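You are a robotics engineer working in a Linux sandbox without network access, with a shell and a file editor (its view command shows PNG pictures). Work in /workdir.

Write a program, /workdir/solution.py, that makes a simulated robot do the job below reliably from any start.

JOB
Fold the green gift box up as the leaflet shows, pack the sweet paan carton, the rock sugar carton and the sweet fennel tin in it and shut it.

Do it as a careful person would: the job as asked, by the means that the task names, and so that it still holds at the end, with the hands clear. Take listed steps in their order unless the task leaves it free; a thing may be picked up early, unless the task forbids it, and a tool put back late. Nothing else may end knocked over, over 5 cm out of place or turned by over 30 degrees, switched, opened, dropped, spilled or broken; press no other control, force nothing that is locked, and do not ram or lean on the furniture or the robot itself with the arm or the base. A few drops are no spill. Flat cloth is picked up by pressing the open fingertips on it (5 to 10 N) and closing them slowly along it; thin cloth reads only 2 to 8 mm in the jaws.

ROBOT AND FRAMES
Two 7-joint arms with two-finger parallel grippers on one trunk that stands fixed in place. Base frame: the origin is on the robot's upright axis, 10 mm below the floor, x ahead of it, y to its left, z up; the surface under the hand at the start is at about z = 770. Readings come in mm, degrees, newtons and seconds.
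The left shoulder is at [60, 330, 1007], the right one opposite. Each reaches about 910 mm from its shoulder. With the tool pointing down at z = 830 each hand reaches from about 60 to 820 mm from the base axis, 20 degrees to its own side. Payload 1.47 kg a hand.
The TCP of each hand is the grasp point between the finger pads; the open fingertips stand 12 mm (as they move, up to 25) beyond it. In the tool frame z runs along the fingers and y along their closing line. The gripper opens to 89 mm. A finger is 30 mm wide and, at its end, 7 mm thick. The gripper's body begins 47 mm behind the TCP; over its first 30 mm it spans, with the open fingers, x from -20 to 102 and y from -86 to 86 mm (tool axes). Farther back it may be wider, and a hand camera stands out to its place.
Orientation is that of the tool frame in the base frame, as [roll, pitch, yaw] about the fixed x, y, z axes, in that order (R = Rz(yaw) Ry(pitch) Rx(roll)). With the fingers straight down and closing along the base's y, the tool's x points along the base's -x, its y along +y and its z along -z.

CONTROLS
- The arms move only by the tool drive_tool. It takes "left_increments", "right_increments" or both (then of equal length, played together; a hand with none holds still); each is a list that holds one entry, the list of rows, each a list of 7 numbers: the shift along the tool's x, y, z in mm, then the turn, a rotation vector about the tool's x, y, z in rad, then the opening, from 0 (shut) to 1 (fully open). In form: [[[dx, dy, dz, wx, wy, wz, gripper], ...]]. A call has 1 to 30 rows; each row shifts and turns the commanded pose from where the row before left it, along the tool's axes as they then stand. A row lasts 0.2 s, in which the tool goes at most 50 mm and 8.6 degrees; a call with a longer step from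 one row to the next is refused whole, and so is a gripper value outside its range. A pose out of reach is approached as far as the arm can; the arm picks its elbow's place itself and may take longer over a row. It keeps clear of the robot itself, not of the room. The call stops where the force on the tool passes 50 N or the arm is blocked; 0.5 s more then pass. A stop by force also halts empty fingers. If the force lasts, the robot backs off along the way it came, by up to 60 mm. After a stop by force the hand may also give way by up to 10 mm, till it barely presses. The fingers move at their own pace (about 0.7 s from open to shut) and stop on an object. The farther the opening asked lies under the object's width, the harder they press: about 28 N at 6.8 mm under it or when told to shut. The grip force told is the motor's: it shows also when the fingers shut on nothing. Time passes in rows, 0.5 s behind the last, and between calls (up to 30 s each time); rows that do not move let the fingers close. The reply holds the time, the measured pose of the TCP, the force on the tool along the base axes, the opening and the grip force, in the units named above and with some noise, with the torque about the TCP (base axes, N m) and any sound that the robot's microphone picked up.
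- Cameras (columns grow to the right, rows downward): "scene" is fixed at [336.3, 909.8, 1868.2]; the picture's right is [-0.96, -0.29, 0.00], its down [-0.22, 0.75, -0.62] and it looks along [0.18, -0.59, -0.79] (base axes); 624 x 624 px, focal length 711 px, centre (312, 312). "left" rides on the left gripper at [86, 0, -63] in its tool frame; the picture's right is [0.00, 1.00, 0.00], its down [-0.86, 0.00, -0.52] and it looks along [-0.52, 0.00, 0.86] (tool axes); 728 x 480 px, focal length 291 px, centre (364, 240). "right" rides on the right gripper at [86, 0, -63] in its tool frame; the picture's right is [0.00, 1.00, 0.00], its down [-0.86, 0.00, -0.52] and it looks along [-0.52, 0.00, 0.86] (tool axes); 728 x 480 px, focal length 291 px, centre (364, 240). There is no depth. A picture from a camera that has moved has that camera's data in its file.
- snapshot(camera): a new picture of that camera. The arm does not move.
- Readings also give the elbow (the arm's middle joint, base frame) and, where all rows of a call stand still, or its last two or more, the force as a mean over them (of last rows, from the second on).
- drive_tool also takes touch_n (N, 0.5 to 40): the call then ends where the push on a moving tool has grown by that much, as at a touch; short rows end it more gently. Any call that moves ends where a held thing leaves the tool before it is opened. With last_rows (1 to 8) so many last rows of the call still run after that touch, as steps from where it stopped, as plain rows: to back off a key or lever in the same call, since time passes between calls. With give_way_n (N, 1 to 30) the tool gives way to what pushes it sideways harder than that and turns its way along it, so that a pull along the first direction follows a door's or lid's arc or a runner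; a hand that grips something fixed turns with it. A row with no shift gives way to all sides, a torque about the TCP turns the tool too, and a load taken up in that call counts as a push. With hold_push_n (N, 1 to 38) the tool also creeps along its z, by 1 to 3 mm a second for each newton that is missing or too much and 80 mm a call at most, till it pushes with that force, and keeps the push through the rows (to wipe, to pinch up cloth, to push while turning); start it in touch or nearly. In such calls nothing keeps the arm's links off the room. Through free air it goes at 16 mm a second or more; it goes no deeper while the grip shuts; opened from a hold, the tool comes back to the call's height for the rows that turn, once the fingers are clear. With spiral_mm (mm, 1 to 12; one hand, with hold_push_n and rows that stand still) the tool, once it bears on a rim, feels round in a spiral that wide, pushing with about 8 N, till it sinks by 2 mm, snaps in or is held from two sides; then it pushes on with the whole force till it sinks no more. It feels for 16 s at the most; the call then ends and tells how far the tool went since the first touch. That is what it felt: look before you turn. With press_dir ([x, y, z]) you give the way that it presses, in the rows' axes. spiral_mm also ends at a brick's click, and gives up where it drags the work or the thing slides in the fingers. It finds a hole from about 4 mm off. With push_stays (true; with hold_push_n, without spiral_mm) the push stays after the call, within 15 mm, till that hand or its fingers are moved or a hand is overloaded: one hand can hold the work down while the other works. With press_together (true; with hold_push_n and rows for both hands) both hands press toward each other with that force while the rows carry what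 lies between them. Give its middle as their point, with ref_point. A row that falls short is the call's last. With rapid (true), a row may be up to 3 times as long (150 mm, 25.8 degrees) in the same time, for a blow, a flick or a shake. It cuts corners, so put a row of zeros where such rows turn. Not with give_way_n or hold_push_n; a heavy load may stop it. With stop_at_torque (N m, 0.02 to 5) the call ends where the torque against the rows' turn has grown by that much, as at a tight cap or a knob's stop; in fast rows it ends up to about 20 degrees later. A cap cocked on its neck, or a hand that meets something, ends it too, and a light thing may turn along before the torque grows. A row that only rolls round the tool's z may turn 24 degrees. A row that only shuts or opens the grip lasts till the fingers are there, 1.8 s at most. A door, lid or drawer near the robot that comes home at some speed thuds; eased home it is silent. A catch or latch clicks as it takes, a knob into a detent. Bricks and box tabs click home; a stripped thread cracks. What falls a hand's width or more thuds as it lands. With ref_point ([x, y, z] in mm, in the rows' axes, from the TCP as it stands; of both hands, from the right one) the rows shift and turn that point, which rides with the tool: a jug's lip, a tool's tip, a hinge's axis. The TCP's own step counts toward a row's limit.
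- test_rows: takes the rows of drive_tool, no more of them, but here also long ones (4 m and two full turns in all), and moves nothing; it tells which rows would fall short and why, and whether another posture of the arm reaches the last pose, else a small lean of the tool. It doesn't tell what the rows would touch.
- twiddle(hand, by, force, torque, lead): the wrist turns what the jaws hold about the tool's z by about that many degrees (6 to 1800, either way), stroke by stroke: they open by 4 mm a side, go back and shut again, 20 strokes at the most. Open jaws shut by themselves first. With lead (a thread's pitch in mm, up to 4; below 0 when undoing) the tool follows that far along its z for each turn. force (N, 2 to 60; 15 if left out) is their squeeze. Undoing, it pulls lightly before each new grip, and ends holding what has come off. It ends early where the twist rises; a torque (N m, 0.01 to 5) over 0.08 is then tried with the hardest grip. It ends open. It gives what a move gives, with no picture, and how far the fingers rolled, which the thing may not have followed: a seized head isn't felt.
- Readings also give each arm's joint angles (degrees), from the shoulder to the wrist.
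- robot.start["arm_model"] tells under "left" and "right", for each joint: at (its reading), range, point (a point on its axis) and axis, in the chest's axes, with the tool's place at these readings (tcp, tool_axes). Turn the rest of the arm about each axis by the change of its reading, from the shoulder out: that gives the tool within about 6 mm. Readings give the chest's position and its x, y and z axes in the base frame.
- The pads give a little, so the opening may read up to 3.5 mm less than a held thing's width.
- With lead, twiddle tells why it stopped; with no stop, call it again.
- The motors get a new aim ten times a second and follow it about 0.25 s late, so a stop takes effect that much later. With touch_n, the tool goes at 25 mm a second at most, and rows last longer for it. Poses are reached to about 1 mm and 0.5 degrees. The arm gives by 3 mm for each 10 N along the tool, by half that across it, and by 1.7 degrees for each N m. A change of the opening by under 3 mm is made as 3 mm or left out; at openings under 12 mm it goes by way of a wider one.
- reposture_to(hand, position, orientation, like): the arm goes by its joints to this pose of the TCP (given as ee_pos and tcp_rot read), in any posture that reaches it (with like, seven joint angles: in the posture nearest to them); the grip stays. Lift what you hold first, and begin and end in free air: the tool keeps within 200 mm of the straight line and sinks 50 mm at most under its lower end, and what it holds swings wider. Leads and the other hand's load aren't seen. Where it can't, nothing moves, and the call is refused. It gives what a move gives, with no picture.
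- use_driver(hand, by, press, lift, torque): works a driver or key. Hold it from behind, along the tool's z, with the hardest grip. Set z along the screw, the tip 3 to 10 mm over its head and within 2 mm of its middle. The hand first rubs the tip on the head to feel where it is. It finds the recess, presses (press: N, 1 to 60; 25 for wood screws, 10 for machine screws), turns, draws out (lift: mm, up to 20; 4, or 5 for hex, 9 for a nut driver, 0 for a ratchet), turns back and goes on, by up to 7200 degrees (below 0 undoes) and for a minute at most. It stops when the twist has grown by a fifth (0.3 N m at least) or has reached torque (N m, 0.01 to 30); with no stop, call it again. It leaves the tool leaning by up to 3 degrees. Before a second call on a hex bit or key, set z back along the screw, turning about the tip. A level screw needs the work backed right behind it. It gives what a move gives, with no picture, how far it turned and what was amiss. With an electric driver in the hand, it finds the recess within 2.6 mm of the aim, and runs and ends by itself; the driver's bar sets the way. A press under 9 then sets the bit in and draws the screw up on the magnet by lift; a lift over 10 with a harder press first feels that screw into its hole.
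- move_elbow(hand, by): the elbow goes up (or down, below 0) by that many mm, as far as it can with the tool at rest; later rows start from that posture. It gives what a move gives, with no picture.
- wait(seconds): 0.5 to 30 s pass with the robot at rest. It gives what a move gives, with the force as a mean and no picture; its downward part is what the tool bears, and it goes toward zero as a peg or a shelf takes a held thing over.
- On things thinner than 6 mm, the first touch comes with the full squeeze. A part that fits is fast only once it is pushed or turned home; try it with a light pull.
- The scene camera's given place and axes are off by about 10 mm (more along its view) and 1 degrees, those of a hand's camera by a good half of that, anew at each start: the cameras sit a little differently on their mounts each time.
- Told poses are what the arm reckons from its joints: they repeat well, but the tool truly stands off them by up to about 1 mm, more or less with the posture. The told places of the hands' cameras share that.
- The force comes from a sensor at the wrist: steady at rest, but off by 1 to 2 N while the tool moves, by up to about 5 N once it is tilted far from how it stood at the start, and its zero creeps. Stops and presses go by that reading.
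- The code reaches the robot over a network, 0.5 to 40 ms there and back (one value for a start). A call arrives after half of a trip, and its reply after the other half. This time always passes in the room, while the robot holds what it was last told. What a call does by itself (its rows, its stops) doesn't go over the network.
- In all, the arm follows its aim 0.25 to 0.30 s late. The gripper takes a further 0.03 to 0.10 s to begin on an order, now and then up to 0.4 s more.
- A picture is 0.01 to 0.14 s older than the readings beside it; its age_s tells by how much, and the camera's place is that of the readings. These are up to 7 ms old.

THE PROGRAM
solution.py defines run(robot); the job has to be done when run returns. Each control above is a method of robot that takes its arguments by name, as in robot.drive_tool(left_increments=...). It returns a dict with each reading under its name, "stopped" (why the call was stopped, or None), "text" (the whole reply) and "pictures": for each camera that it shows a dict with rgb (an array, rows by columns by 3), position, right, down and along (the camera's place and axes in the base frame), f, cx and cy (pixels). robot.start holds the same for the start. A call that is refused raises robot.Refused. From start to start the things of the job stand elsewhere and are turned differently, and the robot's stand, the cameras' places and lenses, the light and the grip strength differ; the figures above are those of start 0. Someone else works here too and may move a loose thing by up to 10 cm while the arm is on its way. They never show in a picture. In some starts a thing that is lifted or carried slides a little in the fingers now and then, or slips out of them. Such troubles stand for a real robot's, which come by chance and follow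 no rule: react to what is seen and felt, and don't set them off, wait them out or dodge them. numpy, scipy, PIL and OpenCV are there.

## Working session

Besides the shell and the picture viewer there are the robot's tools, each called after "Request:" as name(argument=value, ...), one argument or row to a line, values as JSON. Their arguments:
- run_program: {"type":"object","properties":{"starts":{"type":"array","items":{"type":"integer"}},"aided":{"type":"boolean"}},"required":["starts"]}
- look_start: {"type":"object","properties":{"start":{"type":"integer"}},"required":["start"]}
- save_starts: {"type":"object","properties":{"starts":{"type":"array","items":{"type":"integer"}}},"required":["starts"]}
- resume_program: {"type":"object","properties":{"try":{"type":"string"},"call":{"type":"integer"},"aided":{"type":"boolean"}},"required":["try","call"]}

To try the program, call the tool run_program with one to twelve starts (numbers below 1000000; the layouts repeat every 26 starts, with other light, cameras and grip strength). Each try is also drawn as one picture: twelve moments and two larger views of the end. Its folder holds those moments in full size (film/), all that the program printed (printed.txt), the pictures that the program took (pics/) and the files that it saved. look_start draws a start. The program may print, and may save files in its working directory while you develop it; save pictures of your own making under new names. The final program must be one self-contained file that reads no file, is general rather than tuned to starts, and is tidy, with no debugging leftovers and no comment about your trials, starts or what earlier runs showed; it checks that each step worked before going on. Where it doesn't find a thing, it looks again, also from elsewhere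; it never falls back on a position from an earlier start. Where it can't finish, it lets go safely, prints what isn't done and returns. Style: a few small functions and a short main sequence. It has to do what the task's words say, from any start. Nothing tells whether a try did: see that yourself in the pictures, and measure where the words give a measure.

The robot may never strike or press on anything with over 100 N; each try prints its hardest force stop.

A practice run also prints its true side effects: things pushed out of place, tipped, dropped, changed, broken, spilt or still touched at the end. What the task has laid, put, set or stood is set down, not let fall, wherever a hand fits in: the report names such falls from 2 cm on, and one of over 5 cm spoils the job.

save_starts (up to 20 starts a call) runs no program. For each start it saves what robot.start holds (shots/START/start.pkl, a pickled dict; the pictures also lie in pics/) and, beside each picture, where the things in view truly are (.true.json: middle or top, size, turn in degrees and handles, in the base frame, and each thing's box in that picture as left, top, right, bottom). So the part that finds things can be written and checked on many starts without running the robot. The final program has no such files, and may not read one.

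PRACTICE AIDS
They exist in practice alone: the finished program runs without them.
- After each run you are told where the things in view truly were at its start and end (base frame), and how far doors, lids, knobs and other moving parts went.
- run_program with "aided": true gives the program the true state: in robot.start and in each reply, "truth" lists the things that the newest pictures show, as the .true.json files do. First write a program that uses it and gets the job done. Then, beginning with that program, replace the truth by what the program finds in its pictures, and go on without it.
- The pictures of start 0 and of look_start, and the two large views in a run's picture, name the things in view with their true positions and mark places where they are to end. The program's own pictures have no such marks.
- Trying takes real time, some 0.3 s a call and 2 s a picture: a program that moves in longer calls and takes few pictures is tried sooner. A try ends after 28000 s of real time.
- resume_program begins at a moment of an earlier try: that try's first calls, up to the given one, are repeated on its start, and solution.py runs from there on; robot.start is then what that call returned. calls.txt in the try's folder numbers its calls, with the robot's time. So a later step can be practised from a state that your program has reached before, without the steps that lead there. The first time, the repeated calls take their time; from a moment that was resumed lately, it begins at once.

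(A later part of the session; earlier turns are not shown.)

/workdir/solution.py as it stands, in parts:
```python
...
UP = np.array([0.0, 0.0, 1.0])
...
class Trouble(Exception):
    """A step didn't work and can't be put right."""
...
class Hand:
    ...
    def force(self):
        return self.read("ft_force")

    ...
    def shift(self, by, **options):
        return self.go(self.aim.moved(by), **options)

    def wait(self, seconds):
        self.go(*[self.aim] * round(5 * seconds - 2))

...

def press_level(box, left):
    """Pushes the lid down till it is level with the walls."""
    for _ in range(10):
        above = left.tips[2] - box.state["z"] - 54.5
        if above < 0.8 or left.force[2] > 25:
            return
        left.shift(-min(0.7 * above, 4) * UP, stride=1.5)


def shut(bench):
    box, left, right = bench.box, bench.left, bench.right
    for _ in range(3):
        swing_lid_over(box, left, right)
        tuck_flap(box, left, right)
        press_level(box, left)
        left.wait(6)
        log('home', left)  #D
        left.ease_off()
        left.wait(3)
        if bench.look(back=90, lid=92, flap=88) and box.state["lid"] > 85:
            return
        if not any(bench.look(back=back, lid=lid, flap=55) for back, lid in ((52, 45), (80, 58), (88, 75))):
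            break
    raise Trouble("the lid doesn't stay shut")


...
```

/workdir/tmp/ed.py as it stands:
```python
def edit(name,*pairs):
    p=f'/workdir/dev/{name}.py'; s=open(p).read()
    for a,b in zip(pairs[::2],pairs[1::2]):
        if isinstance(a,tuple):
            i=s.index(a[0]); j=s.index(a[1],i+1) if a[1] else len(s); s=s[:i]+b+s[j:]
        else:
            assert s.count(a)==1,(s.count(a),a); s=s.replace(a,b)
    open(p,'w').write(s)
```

```bash
cd /workdir && cat dev/bench.py dev/main.py dev/drops.py; cat runs/072_start62/log.txt | tail -40
```

```text
# ---------------------------------------------------------------- the work place

# What a step asks of the box's place, as points in the box's frame: where the two wrists go, what has to lie
# over the table, and the rectangles (half width, front, back) that have to keep off the board.
Needs = namedtuple("Needs", "left right borne room")
Spot = namedtuple("Spot", "strain x y yaw room")


class Bench:
    """The two hands and what is known of the things on the table."""

    def __init__(self, robot):
        self.robot, readings = robot, dict(robot.start)
        for k, v in pickle.loads(bytes.fromhex(ARMS)).items(): readings.setdefault(k, v)  #D
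        self.left, self.right = self.hands = [Hand(robot, name, readings) for name in ("left", "right")]
        self.left.mate, self.right.mate = self.right, self.left
        self.box, self.edge, self.views = Box(), None, []
        self.board = Board("sweets board", TAN, mirrored((100, -80), (100, 80)), 8)
        self.sweets = [Sweet("sweet paan carton", PINK, mirrored((45, -23), (45, 23)), (-40, 2)),
                       Sweet("rock sugar carton", BLUE, mirrored((21, -29), (21, 29)), (30, 33)),
                       Sweet("sweet fennel tin", ORANGE, [27 * toward(a)[:2] for a in range(0, 360, 18)], (30, -22))]

    def stand_by(self, hand, about=None, aside=190):
        about = self.box.centre if about is None else about
        hand.hover(about + vec(20, aside * hand.side, 0))

    def look(self, **expected):
        """Finds the box again, from other places if need be; tells whether it is folded as expected."""
        self.box.state.update(expected)
        about = self.box.point(0, 130 if self.box.tipped else 20)
        for shift, aside in ((0, 190), (70, 240), (-50, 300)):
            for hand in sorted(self.hands, key=lambda hand: hand.side * (hand.tips - about)[1]):
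                self.stand_by(hand, about + vec(shift, 0, 0), aside)
            self.views = [View(hand) for hand in self.hands]
            if self.box.locate(self.views):
                return True
        return False

    def check(self, failure, **expected):
        if not self.look(**expected):
            raise Trouble(failure)

    def clearance(self, centres, yaw, room):
        """How far rectangles in the box's frame keep off the board."""
        rim = self.board.along(self.board.outline)[:, :2]
        x, y = np.moveaxis((rim - centres[..., None, :2]) @ turn(UP, yaw)[:2, :2], -1, 0)
        return np.min([np.max([abs(x) - half, front - y, y - back], 0) for half, front, back in room], (0, -1))

    def best_spot(self, needs, yaws):
        """The box's place and turn that suit a step best."""
        centres, (inward, distance), spots = PLAN[125:275, 125:260].reshape(-1, 2), self.edge, []
        for yaw in yaws:
            left, right, borne = (centres[:, None] + points @ turn(UP, -yaw)[:2, :2] for points in needs[:3])
            reach = np.linalg.norm(np.hstack([left - self.left.shoulder[:2], right - self.right.shoulder[:2]]), axis=2)
            lacks = [reach.max(1) - 670, 260 - reach.min(1), 4 * (distance + 28 - (borne @ inward[:2]).min(1)),
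                     4 * (22 - self.clearance(centres, yaw, needs.room)), self.board.centre[1] + 80 - centres[:, 1]]
            strain = (np.maximum(lacks, 0) ** 2).sum(0) + 0.005 * ((centres - [500, 170]) ** 2).sum(1)
            strain += 2 * abs(wrap(yaw - self.box.yaw)) + 5 * abs(yaw - np.mean(yaws))
            spots.append(Spot(strain.min(), *centres[strain.argmin()], yaw, needs.room))
            SEEN[strain.min()] = np.array(lacks)[:4, strain.argmin()] / [1, 1, 4, 4]  #D
        print('spot', vec(*min(spots)[:4]), SEEN[min(spots).strain])  #D
        return min(spots)

    def way(self, spot, by):
        """Places and turns that take the box well round the board to a spot, turning it by so much."""
        box, goal = self.box, vec(spot.x, spot.y, self.box.state["z"])
        margin = min(20, self.clearance(goal, spot.yaw, spot.room) - 1)
        for t in np.linspace(0, 1, 13):
            centre, yaw = box.centre + t * (goal - box.centre), box.yaw + t * by
            while min(self.clearance(centre, yaw + sway, spot.room) for sway in (-by / 12, 0, by / 12)) < margin:
                centre[1] += 2
            yield centre, yaw
        if self.clearance(goal, yaw, spot.room) > margin:
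            yield goal, yaw


def find_things(bench):
    """Finds the blank, the board and the table's edge."""
    box, board = bench.box, bench.board
    for about in (vec(560, 80, TABLE), vec(640, 160, TABLE), vec(480, 0, TABLE), vec(560, 280, TABLE)):
        for hand in bench.hands:
            hand.hover(about + vec(0, 200 * hand.side, 0), height=280)
        views = [View(hand) for hand in bench.hands]
        box.state["z"] = TABLE
        if box.search(views) > 0.4 and box.fit(views, {"x": 30, "y": 30, "z": 10, "yaw": 10}, bench.hands) > 0.7:
            board.state["z"] = box.state["z"]
            first_views = [View(hand, bench.robot.start["pictures"][hand.name]) for hand in bench.hands]
            report(box, views, 1)  #D
            if board.search(views + first_views) > 0.5:
                board.fit(views, {"x": 20, "y": 20, "yaw": 8})
                report(board, views, 1)  #D
                bench.edge = near_edge(views, box.state["z"])
                print('edge', azimuth_of(bench.edge[0]), bench.edge[1])  #D
                return
        for hand in bench.hands:
            hand.mount = np.zeros(6)
    raise Trouble("the flat box or the sweets board isn't to be seen")


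def calibrate(bench):
    """Feels the table's height through the blank and learns from its outline how the cameras sit."""
    box, left = bench.box, bench.left
    bench.stand_by(bench.right, aside=330)
    over = tips_at(box.point(0, 40, 20), tool(15))
    left.go(over.moved(60 * UP), over)
    if left.shift(-40 * UP, stride=2, touch_n=4):
        raise Trouble("the table isn't felt where it is seen")
    left.press(-6 * UP)
    box.state["z"] = left.tips[2] - 3
    log('touch', left); print(thing(left.readings, 'green gift box'))  #D
    left.ease_off()
    for _ in range(3):
        views = []
        for camera in (-75, 15, 105):
            left.hover(box.point(0, 50), camera)
            views.append(View(left))
        bench.stand_by(left)
        bench.stand_by(bench.right, aside=130)
        views.append(View(bench.right))
        box.search(views)
        share = box.fit(views, {"x": 30, "y": 30, "yaw": 10}, bench.hands)
        report(box, views, share); print('mounts', left.mount, bench.right.mount, box.bleed, box.rms)  #D
        if share > 0.85:
            return
        bench.stand_by(bench.right, aside=330)
    raise Trouble("the pictures of the flat box don't agree")


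# ---------------------------------------------------------------- the job

STEPS = (turn_lengthwise, fold_first_side, fold_second_side, fold_front, fold_back, turn_lid_outward,
         fold_right_wing_and_flap, fold_left_wing, set_upright, seat_inner_wall, pack, shut)


def let_go(bench):
    """Sets down a sweet that is held, opens the jaws and draws the hands back."""
    for hand in bench.hands:
        hand.sync()
        if hand.grips and hand.pose.opening > 16:
            hand.shift(-120 * UP, stride=4, touch_n=5)
        hand.jaws_to(min(FULL, hand.pose.opening + 12))
        hand.shift(-50 * hand.aim.axes[:, 2])
        hand.shift(max(0, TABLE + 200 - hand.tips[2]) * UP)


def attempt(bench, step):
    """Does a step, and begins it anew if a failure has left the box folded as it was."""
    folds = bench.box.folds
    for tries_left in (2, 1, 0):
        try:
            return step(bench)
        except (Trouble, bench.robot.Refused) as trouble:
            let_go(bench)
            if not (tries_left and bench.look(**folds)):
                raise
            print(f"Trying again: {trouble}.")


def run(robot):
    bench, to_do = Bench(robot), list(STEPS)
    try:
        if RESUME: restore(bench, RESUME[1]); del to_do[:RESUME[0]]; globals().update(find_things=id, calibrate=id)  #D
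        find_things(bench)
        calibrate(bench)
        while to_do:
            save(bench, to_do[0].__name__)  #D
            attempt(bench, to_do[0])
            del to_do[0]
        print("The gift box is folded, packed and shut.")
    except (Trouble, robot.Refused) as trouble:
        print(f"Stopped: {trouble}. Not done:", ", ".join(step.__name__.replace("_", " ") for step in to_do))


def where(bench):
    box=bench.box; o=[]; T={}
    for h in bench.hands:
        for t in h.robot.snapshot(camera=h.name).get('truth',[]): T[t['name']]=t
    for s in bench.sweets:
        t=T.get(s.name)
        o.append(f"{s.name.split()[1][0]}{np.round((vec(*t['centre'])-box.centre)@turn(UP,box.yaw)).astype(int)} y{wrap(t['yaw']-box.yaw-90,180):.0f} t{t.get('tilt')}" if t else '?')
    return ' '.join(o)


DROPS={(-40,2):[-95,-45],(30,33):[-85,-50],(30,-22):[-80,-50]}
put_in0,B,check0=put_in,[],Bench.check
def put_in(hand,box,slot):
    if not DROPS[slot]: return put_in0(hand,box,slot)
    y=DROPS[slot].pop(0); builtins.print('DROP',slot,y); print('DROP',slot,y)
    way=steps(hand.aim,tips_at(box.point(*slot,71),tool(box.yaw+90),hand.aim.opening),1,1)
    hand.go(min(way,key=lambda p:abs((p.place-box.centre)@toward(box.yaw+90)-y)),stride=25); hand.jaws_to(hand.aim.opening+9)
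def check(self,*a,**k): check0(self,*a,**k); builtins.print('  ',where(self))
Bench.check=check
def attempt(bench,step): bench.views or bench.look(); step(bench)
DROP (30, 33) -85
659s SEE gift box 0.74 [0, 0] [535.6 110.8 753.8] 7.7 err[-0.4  0.8] -0.3 f88 t91 i92 b38 l-1 f47 rs90 rw90 ls91 lw94 | 
covered 0
inside 0.97 [12.3 -7.4] inside 0.12 [ 95.1 -35.5] inside 0.10 [-144.3   75. ] match 0.27 15 663s SEE rock sugar 1.00  [527.7 -21.7 753.8] 261.5 err[-0.3  2.3] -88.5 | 
match 0.93 15 663s SEE sweet fenn 1.00  [ 600.1 -248.9  761.8] 342.5 err[1.1 1.1] 35.5 | 
match 0.92 15 665s SEE rock sugar 1.00  [527.4 -22.2 753.8] 261.0 err[-0.6  1.8] -89.0 | 
low 671s SEE sweet paan 0.50  [503.3  93.9 756.8] 282.0 err[-1.7 -2.1] 2.0 | 
676s grip 6.6 r[507.7  98.6 761.8] F[0.4 0.1 0.2] w46.4 [537, 111, 756] y8 t0
683s set 6.3 r[495.6 106.7 763.8] F[1.1 0.8 2.1] w46.4 
691s SEE gift box 0.70 [0, 0] [533.1 111.9 753.8] 8.5 err[0.1 0.9] 0.5 f87 t92 i92 b38 l-1 f47 rs91 rw91 ls91 lw94 | [533, 111, 756] y8 t0 lid:-1
covered 0
inside 0.98 [-1.3  0.1] inside 0.12 [-21.9  83. ] inside 0.10 [ 37.9 -86.6] match 0.27 15 695s SEE rock sugar 1.00  [527.3 -21.9 753.8] 261.9 err[-0.7  2.1] -88.1 | 
match 0.92 15 695s SEE sweet fenn 1.00  [ 599.6 -249.2  761.8] 339.1 err[0.6 0.8] 32.1 | 
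match 0.93 15 697s SEE rock sugar 1.00  [527.2 -22.3 753.8] 261.1 err[-0.8  1.7] -88.9 | 
low 702s SEE rock sugar 1.00  [525.9 -23.  753.8] 261.1 err[-2.1  1. ] -88.9 | 
707s grip 4.0 r[527.4 -22.1 758.1] F[0.7 0.  0.1] w58.0 
DROP (30, 33) -50
717s SEE gift box 0.73 [0, 0] [533.4 112.1 753.8] 8.6 err[0.4 1.1] 0.6 f88 t94 i94 b39 l-1 f47 rs91 rw91 ls91 lw94 | 
covered 0
inside 0.97 [-1.5 -0.1] inside 0.97 [ -6.1 -25.2] inside 0.10 [ 37.7 -86.8] match 0.93 15 721s SEE sweet fenn 1.00  [ 599.7 -249.4  761.8] 343.2 err[0.7 0.6] 36.2 | 
low 726s SEE sweet fenn 0.57  [ 596.7 -249.4  761.8] 343.2 err[-2.3  0.6] 36.2 | 
736s grip 3.3 r[ 599.3 -248.6  766.8] F[0.7 0.3 0.2] w53.1 
DROP (30, -22) -80
747s SEE gift box 0.74 [0, 0] [533.3 112.4 753.8] 8.6 err[0.3 1.4] 0.6 f88 t94 i94 b39 l-1 f47 rs91 rw91 ls90 lw93 | 
covered 0
inside 0.97 [-1.4 -0.4] inside 0.98 [ -6.  -25.5] inside 0.10 [-130.2   96.8] match 0.45 15 751s SEE sweet fenn 0.98  [582.6 -27.8 753.8] 342.1 err[0.6 1.2] -56.9 | 
low 756s SEE sweet fenn 0.68  [580.1 -27.1 753.8] 342.1 err[-1.9  1.9] -56.9 | 
766s grip 4.6 r[582.2 -28.5 758.2] F[0.  0.2 0.1] w53.5 
DROP (30, -22) -50
776s SEE gift box 0.75 [0, 0] [533.2 111.9 753.8] 8.6 err[0.2 0.9] 0.6 f88 t94 i93 b39 l-1 f46 rs91 rw91 ls90 lw93 | 
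covered 0
inside 0.98 [-1.4  0.1] inside 0.97 [ -5.9 -17.1] inside 0.95 [-14.2 -18.7] == shut 776.0
793s up l[528.8 144.8 837.7] F[-0.9  0.2  3. ] r[544.5  40.1 806.5] F[ 0.5 -0.1  6.8] Bwall:90 RBear:90 flap:46 lid:50
802s tucked l[529.9 139.1 827. ] F[-1.9  2.5  4.1] r[544.5  39.9 807.4] F[ 1.3 -2.4 -0.1] [534, 111, 756] y9 t0 flap:105 lid:65
804s in l[530.8 135.5 819.6] F[-6.   4.7 14.1] r[544.3  38.9 807.2] F[ 1.  -3.9  0.1] [534, 111, 756] y8 t0 flap:106 lid:73
806s tucked l[529.9 137.6 824.9] F[-1.2  0.7  1.2] r[544.2  43.1 807.8] F[ 1.1 -1.3 -0.1] Bwall:86 LBear:89 RBear:89 [533, 120, 756] y9 t0 flap:93 lid:77
808s in l[530.6 134.  814.2] F[-0.8  1.2  3. ] r[543.6  44.  807.6] F[0.4 0.  0.3] Bwall:87 Lwing:89 flap:91 lid:87
823s home l[531.8 132.4 810.4] F[-8.2  1.2 25.9] Bwall:88 LBear:90 RBear:90 [534, 120, 756] y8 t0 lid:88
834s SEE gift box 0.92 [0, 0] [533.3 121.  753.8] 7.6 err[-0.7  1. ] -0.4 f87 t95 i93 b86 l88 f88 rs92 rw91 ls89 lw93 | Bwall:87 LBear:89 RBear:89 flap:90 lid:89
The gift box is folded, packed and shut.
```

```bash
cd /workdir && for f in runs/05[6-9]_*/log.txt runs/06*_*/log.txt runs/07*/log.txt; do [ -f $f ] || continue; h=$(grep -E "^[0-9]+s home" $f | tail -1 | cut -c1-70); s=$(grep -E "SEE gift box" $f | tail -1 | grep -oE "\[[0-9. ]+ 7[0-9.]+ ?\]|b[0-9]+ l-?[0-9]+|lid:[0-9]+" | tr '\n' ' '); [ -n "$h" ] && echo "$(dirname $f | cut -c6-) $h | $s"; done
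```

```text
056_start43 617s home l[474.1 167.8 805.2] F[-0.2  1.1  2.8] Bwall:89 flap:88 lid: | [478.  144.9 752. ] b87 l91 
056_start47 651s home l[471.  168.  809.5] F[ 0.1 -1.2  2.9] Bwall:87 LBear:89 Lwi | [476.1 146.4 755.2] b87 l91 
056_start48 652s home l[492.2 153.3 817.1] F[-0.8  1.4  2.3] Bwall:89 flap:88 lid: | [497.6 131.  763.4] b87 l90 lid:93 
056_start51 616s home l[474.6 169.2 821.9] F[0.  0.3 1.6] Bwall:89 [478, 147, 770] | [478.7 146.8 768.6] b86 l91 lid:94 
056_start52 613s home l[476.4 169.6 822.9] F[0.2 1.4 2.8] Bwall:88 flap:88 lid:92 | [480.4 146.9 769.1] b87 l91 lid:93 
056_start53 656s home l[487.9 159.  815.1] F[-0.2  0.8  2.6] Bwall:88 flap:87 lid: | [492.2 136.  761.3] b86 l91 
056_start55 688s home l[472.7 170.1 815.8] F[0.1 0.6 1.9] Bwall:89 [477, 147, 763] | [476.8 147.  761.6] b87 l91 lid:93 
056_start61 657s home l[494.6 153.5 810.2] F[-1.   0.5  2.4] Bwall:89 flap:87 lid: | [498.7 129.9 757.1] b87 l90 
060_start50 666s home l[476.5 169.7 818.2] F[0.3 0.7 2.2] Bwall:89 flap:89 lid:91 | [480.4 145.3 764.1] b87 l91 lid:92 
061_start54 687s home l[474.1 168.3 815. ] F[-2.5  0.6  0.6] Bwall:89 LBear:91 Lsi | [479.1 144.6 762. ] b87 l90 lid:94 
061_start58 630s home l[518.5 128.7 804.1] F[-0.7  1.  -0.2] Bwall:88 LBear:90 [52 | [522.3 106.5 751.5] b88 l90 
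061_start62 702s home l[532.4 109.4 807.8] F[-0.6 -0.7  1.6] flap:86 lid:93 | [536.8  96.7 753.8] b86 l91 
061_start63 657s home l[397.2 253.2 816.6] F[-0.6  0.8  0.8] LBear:91 [397, 230, 7 | [397.8 229.4 762.4] b87 l91 lid:94 
061_start65 635s home l[414.2 221.6 824.1] F[0.  2.4 2.9] flap:89 in:95 lid:91 | [418.8 196.4 769.7] b85 l91 lid:92 
061_start66 656s home l[487.6 150.8 821.6] F[5.3 0.  1.2] Bwall:88 flap:87 lid:93 | [493.1 128.4 767.9] b88 l91 lid:94 
061_start70 591s home l[473.1 166.5 813.2] F[-0.8  1.   2.6] Bwall:88 [478, 145, 7 | [479.3 142.9 759.7] b86 l91 
061_start72 634s home l[485.2 159.2 817.8] F[-0.6  0.3  1.7] Bwall:89 LBear:90 [48 | [488.9 136.5 763.9] b87 l91 lid:93 
061_start75 684s home l[459.7 287.4 813.8] F[-1.2  0.2  1.8] Bwall:87 LBear:89 RBe | [461.7 265.1 759.3] b86 l89 
061_start83 630s home l[492.7 156.6 823.2] F[0.4 0.8 2.6] Bwall:89 [497, 132, 771] | [497.8 133.3 769.1] b87 l90 lid:93 
070_start62 886s home l[534.8 110.8 807.9] F[-0.6 -0.5  2.4] flap:87 lid:93 | [537.8  97.6 753.8] b87 l92 
072_start62 823s home l[531.8 132.4 810.4] F[-8.2  1.2 25.9] Bwall:88 LBear:90 RBe | [533.3 121.  753.8] b86 l88 lid:89 
```

```bash
cd /workdir/tmp && python3 - <<'E'
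from ed import edit
edit('job',
'''    """Pushes the lid down till it is level with the walls."""
''','''    """Pushes the lid down till it is level with the walls; tells whether it goes so far freely."""
''',
'''        if above < 0.8 or left.force[2] > 25:
            return
        left.shift(-min(0.7 * above, 4) * UP, stride=1.5)
''','''        if above < 0.8 or left.force[2] > 25:
            break
        left.shift(-min(0.7 * above, 4) * UP, stride=1.5)
    left.wait(6)
    return left.force[2] < 15
''',
'''        press_level(box, left)
        left.wait(6)
''','''        level = press_level(box, left)
''',
'''box.state["lid"] > 85:
            return
''','''box.state["lid"] > 85:
            if not level:
                raise Trouble("something in the box holds the lid up")
            return
''')
E
cd .. && ./mk final && mkdir -p keep/073 && cp solution.py dev/{lib,eye,bench,job,main}.py keep/073/ && wc solution.py && grep -n "#D\|print(\|log(\|report(\|pickle\|open(" solution.py; awk 'length>120' solution.py; python3 -c "import solution"; diff keep/063/solution.py solution.py | wc -l
```

```text
 1266  6862 56688 solution.py
288:        shade = np.log(self.hsv[..., 2] + 0.2)
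1253:            print(f"Trying again: {trouble}.")
1264:        print("The gift box is folded, packed and shut.")
1266:        print(f"Stopped: {trouble}. Not done:", ", ".join(step.__name__.replace("_", " ") for step in to_do))
73
```

Request:
run_program(
  starts=[197,199,200,201,203,204,206,207,208,210,220,231],
)

```text
start 197: the program ran to its end; ended at 709 s after 371 calls; force stops 0; side effects: none; picture: runs/073_start197/film.png
truly, at the start (base frame, mm): green gift box middle [566.0, 304.0, 757.0], turned -173.0 degrees; sweet paan carton middle [496.0, -298.0, 774.0], turned 121.0 degrees; green gift box inside top [566.0, 303.0, 759.0], turned -173.0 degrees; rock sugar carton middle [574.0, -269.0, 774.0], turned 121.0 degrees; sweet fennel tin middle [510.0, -181.0, 774.0], turned 121.0 degrees; green gift box right back ear middle [472.0, 196.0, 757.0], turned to 0.0 degrees (shut 90.0, open 0.0); green gift box right side middle [461.0, 291.0, 757.0], turned to -0.0 degrees (shut 90.0, open 0.0); green gift box right lid wing middle [494.0, 104.0, 757.0], turned to 0.0 degrees (shut 90.0, open 0.0); green gift box back wall middle [578.0, 209.0, 757.0], turned to -0.0 degrees (shut 90.0, open 0.0); green gift box lid middle [589.0, 118.0, 757.0], turned to 0.0 degrees (shut 90.0, open 0.0); green gift box right front ear middle [449.0, 388.0, 757.0], turned to -0.0 degrees (shut 90.0, open 0.0); green gift box lid flap middle [599.0, 33.0, 757.0], turned to 0.0 degrees (shut 90.0, open 0.0); green gift box front wall middle [554.0, 400.0, 757.0], turned to -0.0 degrees (shut 90.0, open 0.0); green gift box left back ear middle [683.0, 222.0, 757.0], turned to 0.0 degrees (shut 90.0, open 0.0); sweets board middle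 [512.0, -248.0, 760.0], turned 121.0 degrees; green gift box wall top middle [551.0, 427.0, 757.0], turned to -0.0 degrees (shut 90.0, open 0.0)
truly, at the end (base frame, mm): green gift box middle [477.0, 146.0, 757.0], turned 10.0 degrees; green gift box inside top [477.0, 148.0, 759.0], turned 10.0 degrees; green gift box wall top middle [489.0, 79.0, 806.0], turned to 93.9 degrees (shut 90.0, open 0.0); green gift box front wall middle [490.0, 75.0, 782.0], turned to 89.4 degrees (shut 90.0, open 0.0); green gift box lid flap middle [488.0, 87.0, 787.0], turned to 87.2 degrees (shut 90.0, open 0.0); green gift box inner wall middle [489.0, 82.0, 782.0], turned to 85.3 degrees (shut 90.0, open 0.0); green gift box back wall middle [464.0, 218.0, 782.0], turned to 87.4 degrees (shut 90.0, open 0.0); green gift box right front ear middle [541.0, 88.0, 782.0], turned to 89.6 degrees (shut 90.0, open 0.0); green gift box lid middle [476.0, 153.0, 807.0], turned to 92.4 degrees (shut 90.0, open 0.0); green gift box left lid wing middle [400.0, 136.0, 788.0], turned to 88.8 degrees (shut 90.0, open 0.0); green gift box left side middle [397.0, 132.0, 782.0], turned to 89.7 degrees (shut 90.0, open 0.0); green gift box right lid wing middle [552.0, 164.0, 788.0], turned to 89.7 degrees (shut 90.0, open 0.0); green gift box right side middle [558.0, 160.0, 782.0], turned to 89.7 degrees (shut 90.0, open 0.0); sweets board middle [512.0, -248.0, 760.0], turned 121.0 degrees; steel cup of fennel seeds middle [804.0, -81.0, 776.0], turned -88.0 degrees; fresh betel leaf middle [725.0, 622.0, 760.0], its own corners [[703.0, 565.0, 760.0], [760.0, 573.0, 760.0], [727.0, 687.0, 760.0], [724.0, 687.0, 760.0]], 100% lying open
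truly, parts that move: green gift box right back ear turns from 90 (shut) to 0 (open) degrees: 0 at the start, -39.7 to 166.5 on the way, 89.4 at the end; green gift box right side turns from 90 (shut) to 0 (open) degrees: -0 at the start, -0 to 149.7 on the way, 89.7 at the end; green gift box right lid wing turns from 90 (shut) to 0 (open) degrees: 0 at the start, 0 to 162 on the way, 89.7 at the end; green gift box back wall turns from 90 (shut) to 0 (open) degrees: -0 at the start, -0.9 to 90.5 on the way, 87.4 at the end; green gift box lid turns from 90 (shut) to 0 (open) degrees: 0 at the start, -0.3 to 92.4 on the way, 92.4 at the end; green gift box right front ear turns from 90 (shut) to 0 (open) degrees: -0 at the start, -39.7 to 168.5 on the way, 89.6 at the end; green gift box lid flap turns from 90 (shut) to 0 (open) degrees: 0 at the start, 0 to 102.3 on the way, 87.2 at the end; green gift box front wall turns from 90 (shut) to 0 (open) degrees: -0 at the start, -0 to 90.5 on the way, 89.4 at the end
The gift box is folded, packed and shut.

start 199: the program ran to its end; ended at 647 s after 338 calls; force stops 0; side effects: none; picture: runs/073_start199/film.png
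truly, at the start (base frame, mm): green gift box middle [563.0, 159.0, 754.0], turned 75.0 degrees; sweet paan carton middle [587.0, -141.0, 771.0], turned -122.0 degrees; green gift box inside top [561.0, 159.0, 755.0], turned 75.0 degrees; rock sugar carton middle [525.0, -85.0, 770.0], turned -122.0 degrees; sweet fennel tin middle [476.0, -182.0, 770.0], turned -122.0 degrees; green gift box back wall middle [469.0, 183.0, 754.0], turned to -0.0 degrees (shut 90.0, open 0.0); green gift box lid middle [381.0, 206.0, 754.0], turned to -0.0 degrees (shut 90.0, open 0.0); green gift box left back ear middle [443.0, 80.0, 754.0], turned to 0.0 degrees (shut 90.0, open 0.0); green gift box left lid wing middle [354.0, 114.0, 754.0], turned to 0.0 degrees (shut 90.0, open 0.0); green gift box right lid wing middle [403.0, 299.0, 754.0], turned to 0.0 degrees (shut 90.0, open 0.0); green gift box right back ear middle [497.0, 285.0, 754.0], turned to 0.0 degrees (shut 90.0, open 0.0); green gift box lid flap middle [298.0, 228.0, 754.0], turned to -0.0 degrees (shut 90.0, open 0.0); green gift box left side middle [536.0, 56.0, 754.0], turned to -0.0 degrees (shut 90.0, open 0.0); sweets board middle [534.0, -150.0, 756.0], turned -122.0 degrees; green gift box right side middle [589.0, 261.0, 754.0], turned to -0.0 degrees (shut 90.0, open 0.0); green gift box front wall middle [656.0, 134.0, 754.0], turned to -0.0 degrees (shut 90.0, open 0.0)
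truly, at the end (base frame, mm): green gift box middle [479.0, 145.0, 754.0], turned 10.0 degrees; green gift box inside top [479.0, 147.0, 755.0], turned 10.0 degrees; green gift box wall top middle [491.0, 78.0, 803.0], turned to 91.9 degrees (shut 90.0, open 0.0); green gift box front wall middle [492.0, 75.0, 778.0], turned to 89.4 degrees (shut 90.0, open 0.0); green gift box lid flap middle [490.0, 86.0, 784.0], turned to 87.3 degrees (shut 90.0, open 0.0); green gift box inner wall middle [490.0, 82.0, 778.0], turned to 87.3 degrees (shut 90.0, open 0.0); green gift box back wall middle [466.0, 217.0, 778.0], turned to 87.4 degrees (shut 90.0, open 0.0); green gift box right front ear middle [543.0, 87.0, 778.0], turned to 89.6 degrees (shut 90.0, open 0.0); green gift box lid middle [478.0, 152.0, 803.0], turned to 92.2 degrees (shut 90.0, open 0.0); sweets board middle [534.0, -150.0, 756.0], turned -122.0 degrees; green gift box left lid wing middle [402.0, 136.0, 785.0], turned to 88.9 degrees (shut 90.0, open 0.0); green gift box left side middle [398.0, 131.0, 778.0], turned to 89.4 degrees (shut 90.0, open 0.0); green gift box right lid wing middle [554.0, 163.0, 785.0], turned to 89.1 degrees (shut 90.0, open 0.0); green gift box right side middle [559.0, 160.0, 778.0], turned to 89.7 degrees (shut 90.0, open 0.0); steel cup of fennel seeds middle [762.0, -144.0, 772.0], turned -92.0 degrees; fresh betel leaf middle [724.0, 563.0, 757.0], its own corners [[698.0, 507.0, 756.0], [756.0, 511.0, 757.0], [729.0, 628.0, 756.0], [726.0, 627.0, 756.0]], 100% lying open
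truly, parts that move: green gift box back wall turns from 90 (shut) to 0 (open) degrees: -0 at the start, -0.8 to 90.5 on the way, 87.4 at the end; green gift box lid turns from 90 (shut) to 0 (open) degrees: -0 at the start, -0.4 to 92.2 on the way, 92.2 at the end; green gift box left back ear turns from 90 (shut) to 0 (open) degrees: 0 at the start, -34.4 to 169.2 on the way, 89.4 at the end; green gift box left lid wing turns from 90 (shut) to 0 (open) degrees: 0 at the start, 0 to 159.6 on the way, 88.9 at the end; green gift box right lid wing turns from 90 (shut) to 0 (open) degrees: 0 at the start, 0 to 160.6 on the way, 89.1 at the end; green gift box right back ear turns from 90 (shut) to 0 (open) degrees: 0 at the start, -31.8 to 168.9 on the way, 89.4 at the end; green gift box lid flap turns from 90 (shut) to 0 (open) degrees: -0 at the start, -0 to 103.4 on the way, 87.3 at the end; green gift box left side turns from 90 (shut) to 0 (open) degrees: -0 at the start, -0 to 148.4 on the way, 89.4 at the end
The gift box is folded, packed and shut.

start 200: the program ran to its end; ended at 628 s after 332 calls; force stops 0; side effects: none; picture: runs/073_start200/film.png
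truly, at the start (base frame, mm): green gift box middle [543.0, 227.0, 761.0], turned 56.0 degrees; sweet paan carton middle [581.0, -12.0, 778.0], turned -11.0 degrees; green gift box inside top [542.0, 228.0, 762.0], turned 56.0 degrees; rock sugar carton middle [550.0, -89.0, 777.0], turned -11.0 degrees; sweet fennel tin middle [658.0, -100.0, 777.0], turned -11.0 degrees; green gift box back wall middle [463.0, 281.0, 761.0], turned to -0.0 degrees (shut 90.0, open 0.0); green gift box lid middle [388.0, 332.0, 761.0], turned to -0.0 degrees (shut 90.0, open 0.0); green gift box right lid wing middle [439.0, 412.0, 761.0], turned to 0.0 degrees (shut 90.0, open 0.0); green gift box right back ear middle [523.0, 368.0, 761.0], turned to 0.0 degrees (shut 90.0, open 0.0); green gift box left lid wing middle [332.0, 254.0, 761.0], turned to 0.0 degrees (shut 90.0, open 0.0); green gift box left back ear middle [404.0, 192.0, 761.0], turned to 0.0 degrees (shut 90.0, open 0.0); green gift box lid flap middle [316.0, 380.0, 761.0], turned to -0.0 degrees (shut 90.0, open 0.0); green gift box right side middle [603.0, 315.0, 761.0], turned to -0.0 degrees (shut 90.0, open 0.0); green gift box left side middle [484.0, 139.0, 761.0], turned to 0.0 degrees (shut 90.0, open 0.0); green gift box front wall middle [623.0, 173.0, 761.0], turned to -0.0 degrees (shut 90.0, open 0.0); green gift box right front ear middle [683.0, 260.0, 761.0], turned to -0.0 degrees (shut 90.0, open 0.0)
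truly, at the end (base frame, mm): green gift box middle [478.0, 145.0, 761.0], turned 10.0 degrees; green gift box inside top [477.0, 147.0, 762.0], turned 10.0 degrees; green gift box wall top middle [490.0, 78.0, 810.0], turned to 89.5 degrees (shut 90.0, open 0.0); green gift box front wall middle [490.0, 75.0, 786.0], turned to 89.4 degrees (shut 90.0, open 0.0); green gift box lid flap middle [488.0, 86.0, 789.0], turned to 86.7 degrees (shut 90.0, open 0.0); green gift box inner wall middle [489.0, 82.0, 786.0], turned to 89.6 degrees (shut 90.0, open 0.0); green gift box back wall middle [465.0, 217.0, 786.0], turned to 87.5 degrees (shut 90.0, open 0.0); green gift box right front ear middle [541.0, 87.0, 786.0], turned to 89.6 degrees (shut 90.0, open 0.0); green gift box lid middle [476.0, 152.0, 809.0], turned to 93.0 degrees (shut 90.0, open 0.0); sweets board middle [607.0, -58.0, 763.0], turned -11.0 degrees; green gift box left lid wing middle [401.0, 136.0, 791.0], turned to 88.7 degrees (shut 90.0, open 0.0); green gift box left side middle [397.0, 131.0, 786.0], turned to 89.3 degrees (shut 90.0, open 0.0); green gift box right lid wing middle [553.0, 163.0, 791.0], turned to 89.4 degrees (shut 90.0, open 0.0); green gift box right side middle [558.0, 160.0, 786.0], turned to 89.6 degrees (shut 90.0, open 0.0); steel cup of fennel seeds middle [827.0, -34.0, 779.0], turned -87.0 degrees
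truly, parts that move: green gift box back wall turns from 90 (shut) to 0 (open) degrees: -0 at the start, -1 to 90.5 on the way, 87.5 at the end; green gift box lid turns from 90 (shut) to 0 (open) degrees: -0 at the start, -1 to 93 on the way, 93 at the end; green gift box right lid wing turns from 90 (shut) to 0 (open) degrees: 0 at the start, 0 to 161.3 on the way, 89.4 at the end; green gift box right back ear turns from 90 (shut) to 0 (open) degrees: 0 at the start, -26.7 to 167.6 on the way, 89.8 at the end; green gift box left lid wing turns from 90 (shut) to 0 (open) degrees: 0 at the start, 0 to 160 on the way, 88.7 at the end; green gift box left back ear turns from 90 (shut) to 0 (open) degrees: 0 at the start, -39.6 to 171.8 on the way, 89.4 at the end; green gift box lid flap turns from 90 (shut) to 0 (open) degrees: -0 at the start, -0 to 103.8 on the way, 86.7 at the end; green gift box right side turns from 90 (shut) to 0 (open) degrees: -0 at the start, -0 to 145.9 on the way, 89.6 at the end
The gift box is folded, packed and shut.

start 201: the program ran to its end; ended at 650 s after 340 calls; force stops 0; side effects: none; picture: runs/073_start201/film.png
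truly, at the start (base frame, mm): green gift box middle [640.0, 165.0, 761.0], turned 41.0 degrees; sweet paan carton middle [504.0, -178.0, 778.0], turned -7.0 degrees; green gift box inside top [639.0, 166.0, 763.0], turned 41.0 degrees; rock sugar carton middle [479.0, -257.0, 778.0], turned -7.0 degrees; sweet fennel tin middle [587.0, -260.0, 778.0], turned -7.0 degrees; green gift box left back ear middle [497.0, 168.0, 761.0], turned to 0.0 degrees (shut 90.0, open 0.0); green gift box left side middle [560.0, 95.0, 761.0], turned to -0.0 degrees (shut 90.0, open 0.0); green gift box left lid wing middle [443.0, 246.0, 761.0], turned to 0.0 degrees (shut 90.0, open 0.0); green gift box left front ear middle [624.0, 22.0, 761.0], turned to -0.0 degrees (shut 90.0, open 0.0); sweets board middle [534.0, -222.0, 764.0], turned -7.0 degrees; green gift box back wall middle [577.0, 238.0, 761.0], turned to -0.0 degrees (shut 90.0, open 0.0); green gift box lid middle [517.0, 306.0, 761.0], turned to 0.0 degrees (shut 90.0, open 0.0); green gift box front wall middle [703.0, 92.0, 761.0], turned to -0.0 degrees (shut 90.0, open 0.0); green gift box wall top middle [722.0, 71.0, 761.0], turned to -0.0 degrees (shut 90.0, open 0.0); green gift box lid flap middle [461.0, 371.0, 761.0], turned to 0.0 degrees (shut 90.0, open 0.0); green gift box inner wall middle [740.0, 51.0, 761.0], turned to 0.0 degrees (shut 90.0, open 0.0)
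truly, at the end (base frame, mm): green gift box inside top [478.0, 147.0, 763.0], turned 10.0 degrees; green gift box wall top middle [491.0, 78.0, 810.0], turned to 90.9 degrees (shut 90.0, open 0.0); green gift box front wall middle [491.0, 75.0, 786.0], turned to 89.4 degrees (shut 90.0, open 0.0); green gift box lid flap middle [489.0, 86.0, 792.0], turned to 87.4 degrees (shut 90.0, open 0.0); green gift box inner wall middle [490.0, 82.0, 786.0], turned to 88.3 degrees (shut 90.0, open 0.0); green gift box back wall middle [465.0, 217.0, 786.0], turned to 87.3 degrees (shut 90.0, open 0.0); green gift box right front ear middle [542.0, 88.0, 786.0], turned to 89.6 degrees (shut 90.0, open 0.0); green gift box lid middle [477.0, 153.0, 811.0], turned to 92.1 degrees (shut 90.0, open 0.0); green gift box left lid wing middle [401.0, 136.0, 792.0], turned to 88.2 degrees (shut 90.0, open 0.0); green gift box left side middle [398.0, 131.0, 786.0], turned to 89.4 degrees (shut 90.0, open 0.0); green gift box right lid wing middle [554.0, 163.0, 792.0], turned to 88.1 degrees (shut 90.0, open 0.0); green gift box right side middle [559.0, 160.0, 786.0], turned to 89.4 degrees (shut 90.0, open 0.0); sweets board middle [534.0, -222.0, 764.0], turned -7.0 degrees; steel cup of fennel seeds middle [818.0, -135.0, 780.0], turned -90.0 degrees; fresh betel leaf middle [764.0, 570.0, 764.0], its own corners [[739.0, 513.0, 764.0], [797.0, 519.0, 764.0], [768.0, 635.0, 764.0], [764.0, 635.0, 764.0]], 100% lying open
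truly, parts that move: green gift box left back ear turns from 90 (shut) to 0 (open) degrees: 0 at the start, -38.2 to 168.6 on the way, 89.4 at the end; green gift box left side turns from 90 (shut) to 0 (open) degrees: -0 at the start, -0 to 149.3 on the way, 89.4 at the end; green gift box left lid wing turns from 90 (shut) to 0 (open) degrees: 0 at the start, 0 to 158.8 on the way, 88.2 at the end; green gift box left front ear turns from 90 (shut) to 0 (open) degrees: -0 at the start, -38.2 to 166.7 on the way, 89.6 at the end; green gift box back wall turns from 90 (shut) to 0 (open) degrees: -0 at the start, -0.7 to 90.5 on the way, 87.3 at the end; green gift box lid turns from 90 (shut) to 0 (open) degrees: 0 at the start, -0.2 to 92.1 on the way, 92.1 at the end; green gift box front wall turns from 90 (shut) to 0 (open) degrees: -0 at the start, -0 to 90.6 on the way, 89.4 at the end; green gift box wall top turns from 90 (shut) to 0 (open) degrees: -0 at the start, -0 to 92.3 on the way, 90.9 at the end
The gift box is folded, packed and shut.

start 203: the program ran to its end; ended at 680 s after 354 calls; force stops 0; side effects: none; picture: runs/073_start203/film.png
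truly, at the start (base frame, mm): green gift box middle [547.0, 120.0, 757.0], turned -103.0 degrees; sweet paan carton middle [436.0, -143.0, 774.0], turned 3.0 degrees; green gift box inside top [549.0, 120.0, 759.0], turned -103.0 degrees; rock sugar carton middle [425.0, -225.0, 774.0], turned 3.0 degrees; sweet fennel tin middle [532.0, -210.0, 774.0], turned 3.0 degrees; green gift box front wall middle [453.0, 141.0, 757.0], turned to -0.0 degrees (shut 90.0, open 0.0); green gift box wall top middle [426.0, 147.0, 757.0], turned to -0.0 degrees (shut 90.0, open 0.0); green gift box inner wall middle [399.0, 153.0, 757.0], turned to 0.0 degrees (shut 90.0, open 0.0); green gift box right front ear middle [429.0, 38.0, 757.0], turned to -0.0 degrees (shut 90.0, open 0.0); green gift box left front ear middle [475.0, 245.0, 757.0], turned to -0.0 degrees (shut 90.0, open 0.0); green gift box right side middle [524.0, 17.0, 757.0], turned to -0.0 degrees (shut 90.0, open 0.0); sweets board middle [473.0, -181.0, 760.0], turned 3.0 degrees; green gift box left side middle [570.0, 224.0, 757.0], turned to -0.0 degrees (shut 90.0, open 0.0); green gift box back wall middle [641.0, 99.0, 757.0], turned to -0.0 degrees (shut 90.0, open 0.0); green gift box right back ear middle [617.0, -4.0, 757.0], turned to 0.0 degrees (shut 90.0, open 0.0); green gift box left back ear middle [663.0, 203.0, 757.0], turned to 0.0 degrees (shut 90.0, open 0.0)
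truly, at the end (base frame, mm): green gift box inside top [477.0, 150.0, 759.0], turned 10.0 degrees; green gift box wall top middle [490.0, 80.0, 806.0], turned to 90.4 degrees (shut 90.0, open 0.0); green gift box front wall middle [490.0, 77.0, 782.0], turned to 89.4 degrees (shut 90.0, open 0.0); green gift box lid flap middle [488.0, 89.0, 786.0], turned to 87.0 degrees (shut 90.0, open 0.0); green gift box inner wall middle [489.0, 84.0, 782.0], turned to 88.7 degrees (shut 90.0, open 0.0); green gift box back wall middle [465.0, 219.0, 782.0], turned to 87.4 degrees (shut 90.0, open 0.0); green gift box right front ear middle [541.0, 90.0, 782.0], turned to 89.6 degrees (shut 90.0, open 0.0); green gift box lid middle [476.0, 155.0, 806.0], turned to 92.6 degrees (shut 90.0, open 0.0); green gift box left lid wing middle [402.0, 139.0, 788.0], turned to 91.5 degrees (shut 90.0, open 0.0); green gift box left side middle [397.0, 134.0, 782.0], turned to 89.3 degrees (shut 90.0, open 0.0); sweets board middle [473.0, -181.0, 760.0], turned 3.0 degrees; green gift box right lid wing middle [553.0, 165.0, 787.0], turned to 89.2 degrees (shut 90.0, open 0.0); green gift box right side middle [558.0, 162.0, 782.0], turned to 89.7 degrees (shut 90.0, open 0.0); fresh betel leaf middle [700.0, 512.0, 760.0], its own corners [[675.0, 456.0, 760.0], [733.0, 461.0, 760.0], [704.0, 577.0, 760.0], [700.0, 577.0, 760.0]], 100% lying open; steel cup of fennel seeds middle [755.0, -193.0, 776.0], turned -90.0 degrees; fresh betel leaf middle [775.0, 473.0, 760.0], its own corners [[738.0, 512.0, 761.0], [723.0, 463.0, 761.0], [780.0, 447.0, 760.0], [794.0, 494.0, 760.0]], 100% lying open
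truly, parts that move: green gift box front wall turns from 90 (shut) to 0 (open) degrees: -0 at the start, -0 to 90.6 on the way, 89.4 at the end; green gift box wall top turns from 90 (shut) to 0 (open) degrees: -0 at the start, -0 to 91.9 on the way, 90.4 at the end; green gift box inner wall turns from 90 (shut) to 0 (open) degrees: 0 at the start, 0 to 122.3 on the way, 88.7 at the end; green gift box right front ear turns from 90 (shut) to 0 (open) degrees: -0 at the start, -37.3 to 169.3 on the way, 89.6 at the end; green gift box left front ear turns from 90 (shut) to 0 (open) degrees: -0 at the start, -34.5 to 167.3 on the way, 89.6 at the end; green gift box right side turns from 90 (shut) to 0 (open) degrees: -0 at the start, -0 to 149.1 on the way, 89.7 at the end; green gift box left side turns from 90 (shut) to 0 (open) degrees: -0 at the start, -0 to 148.4 on the way, 89.3 at the end; green gift box back wall turns from 90 (shut) to 0 (open) degrees: -0 at the start, -0.5 to 90.5 on the way, 87.4 at the end
The gift box is folded, packed and shut.

start 204: the program ran to its end; ended at 683 s after 350 calls; force stops 0; side effects: none; picture: runs/073_start204/film.png
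truly, at the start (base frame, mm): green gift box middle [582.0, 174.0, 765.0], turned -94.0 degrees; sweet paan carton middle [621.0, -170.0, 782.0], turned -107.0 degrees; green gift box inside top [584.0, 173.0, 767.0], turned -94.0 degrees; rock sugar carton middle [547.0, -132.0, 782.0], turned -107.0 degrees; sweet fennel tin middle [525.0, -238.0, 782.0], turned -107.0 degrees; green gift box inner wall middle [431.0, 184.0, 765.0], turned to 0.0 degrees (shut 90.0, open 0.0); green gift box wall top middle [458.0, 182.0, 765.0], turned to -0.0 degrees (shut 90.0, open 0.0); green gift box front wall middle [486.0, 180.0, 765.0], turned to -0.0 degrees (shut 90.0, open 0.0); green gift box left front ear middle [492.0, 286.0, 765.0], turned to -0.0 degrees (shut 90.0, open 0.0); sweets board middle [573.0, -192.0, 768.0], turned -107.0 degrees; green gift box right front ear middle [478.0, 74.0, 765.0], turned to -0.0 degrees (shut 90.0, open 0.0); green gift box left side middle [589.0, 279.0, 765.0], turned to -0.0 degrees (shut 90.0, open 0.0); green gift box right side middle [575.0, 68.0, 765.0], turned to -0.0 degrees (shut 90.0, open 0.0); green gift box back wall middle [678.0, 167.0, 765.0], turned to -0.0 degrees (shut 90.0, open 0.0); green gift box left back ear middle [685.0, 273.0, 765.0], turned to 0.0 degrees (shut 90.0, open 0.0); green gift box right back ear middle [670.0, 61.0, 765.0], turned to 0.0 degrees (shut 90.0, open 0.0)
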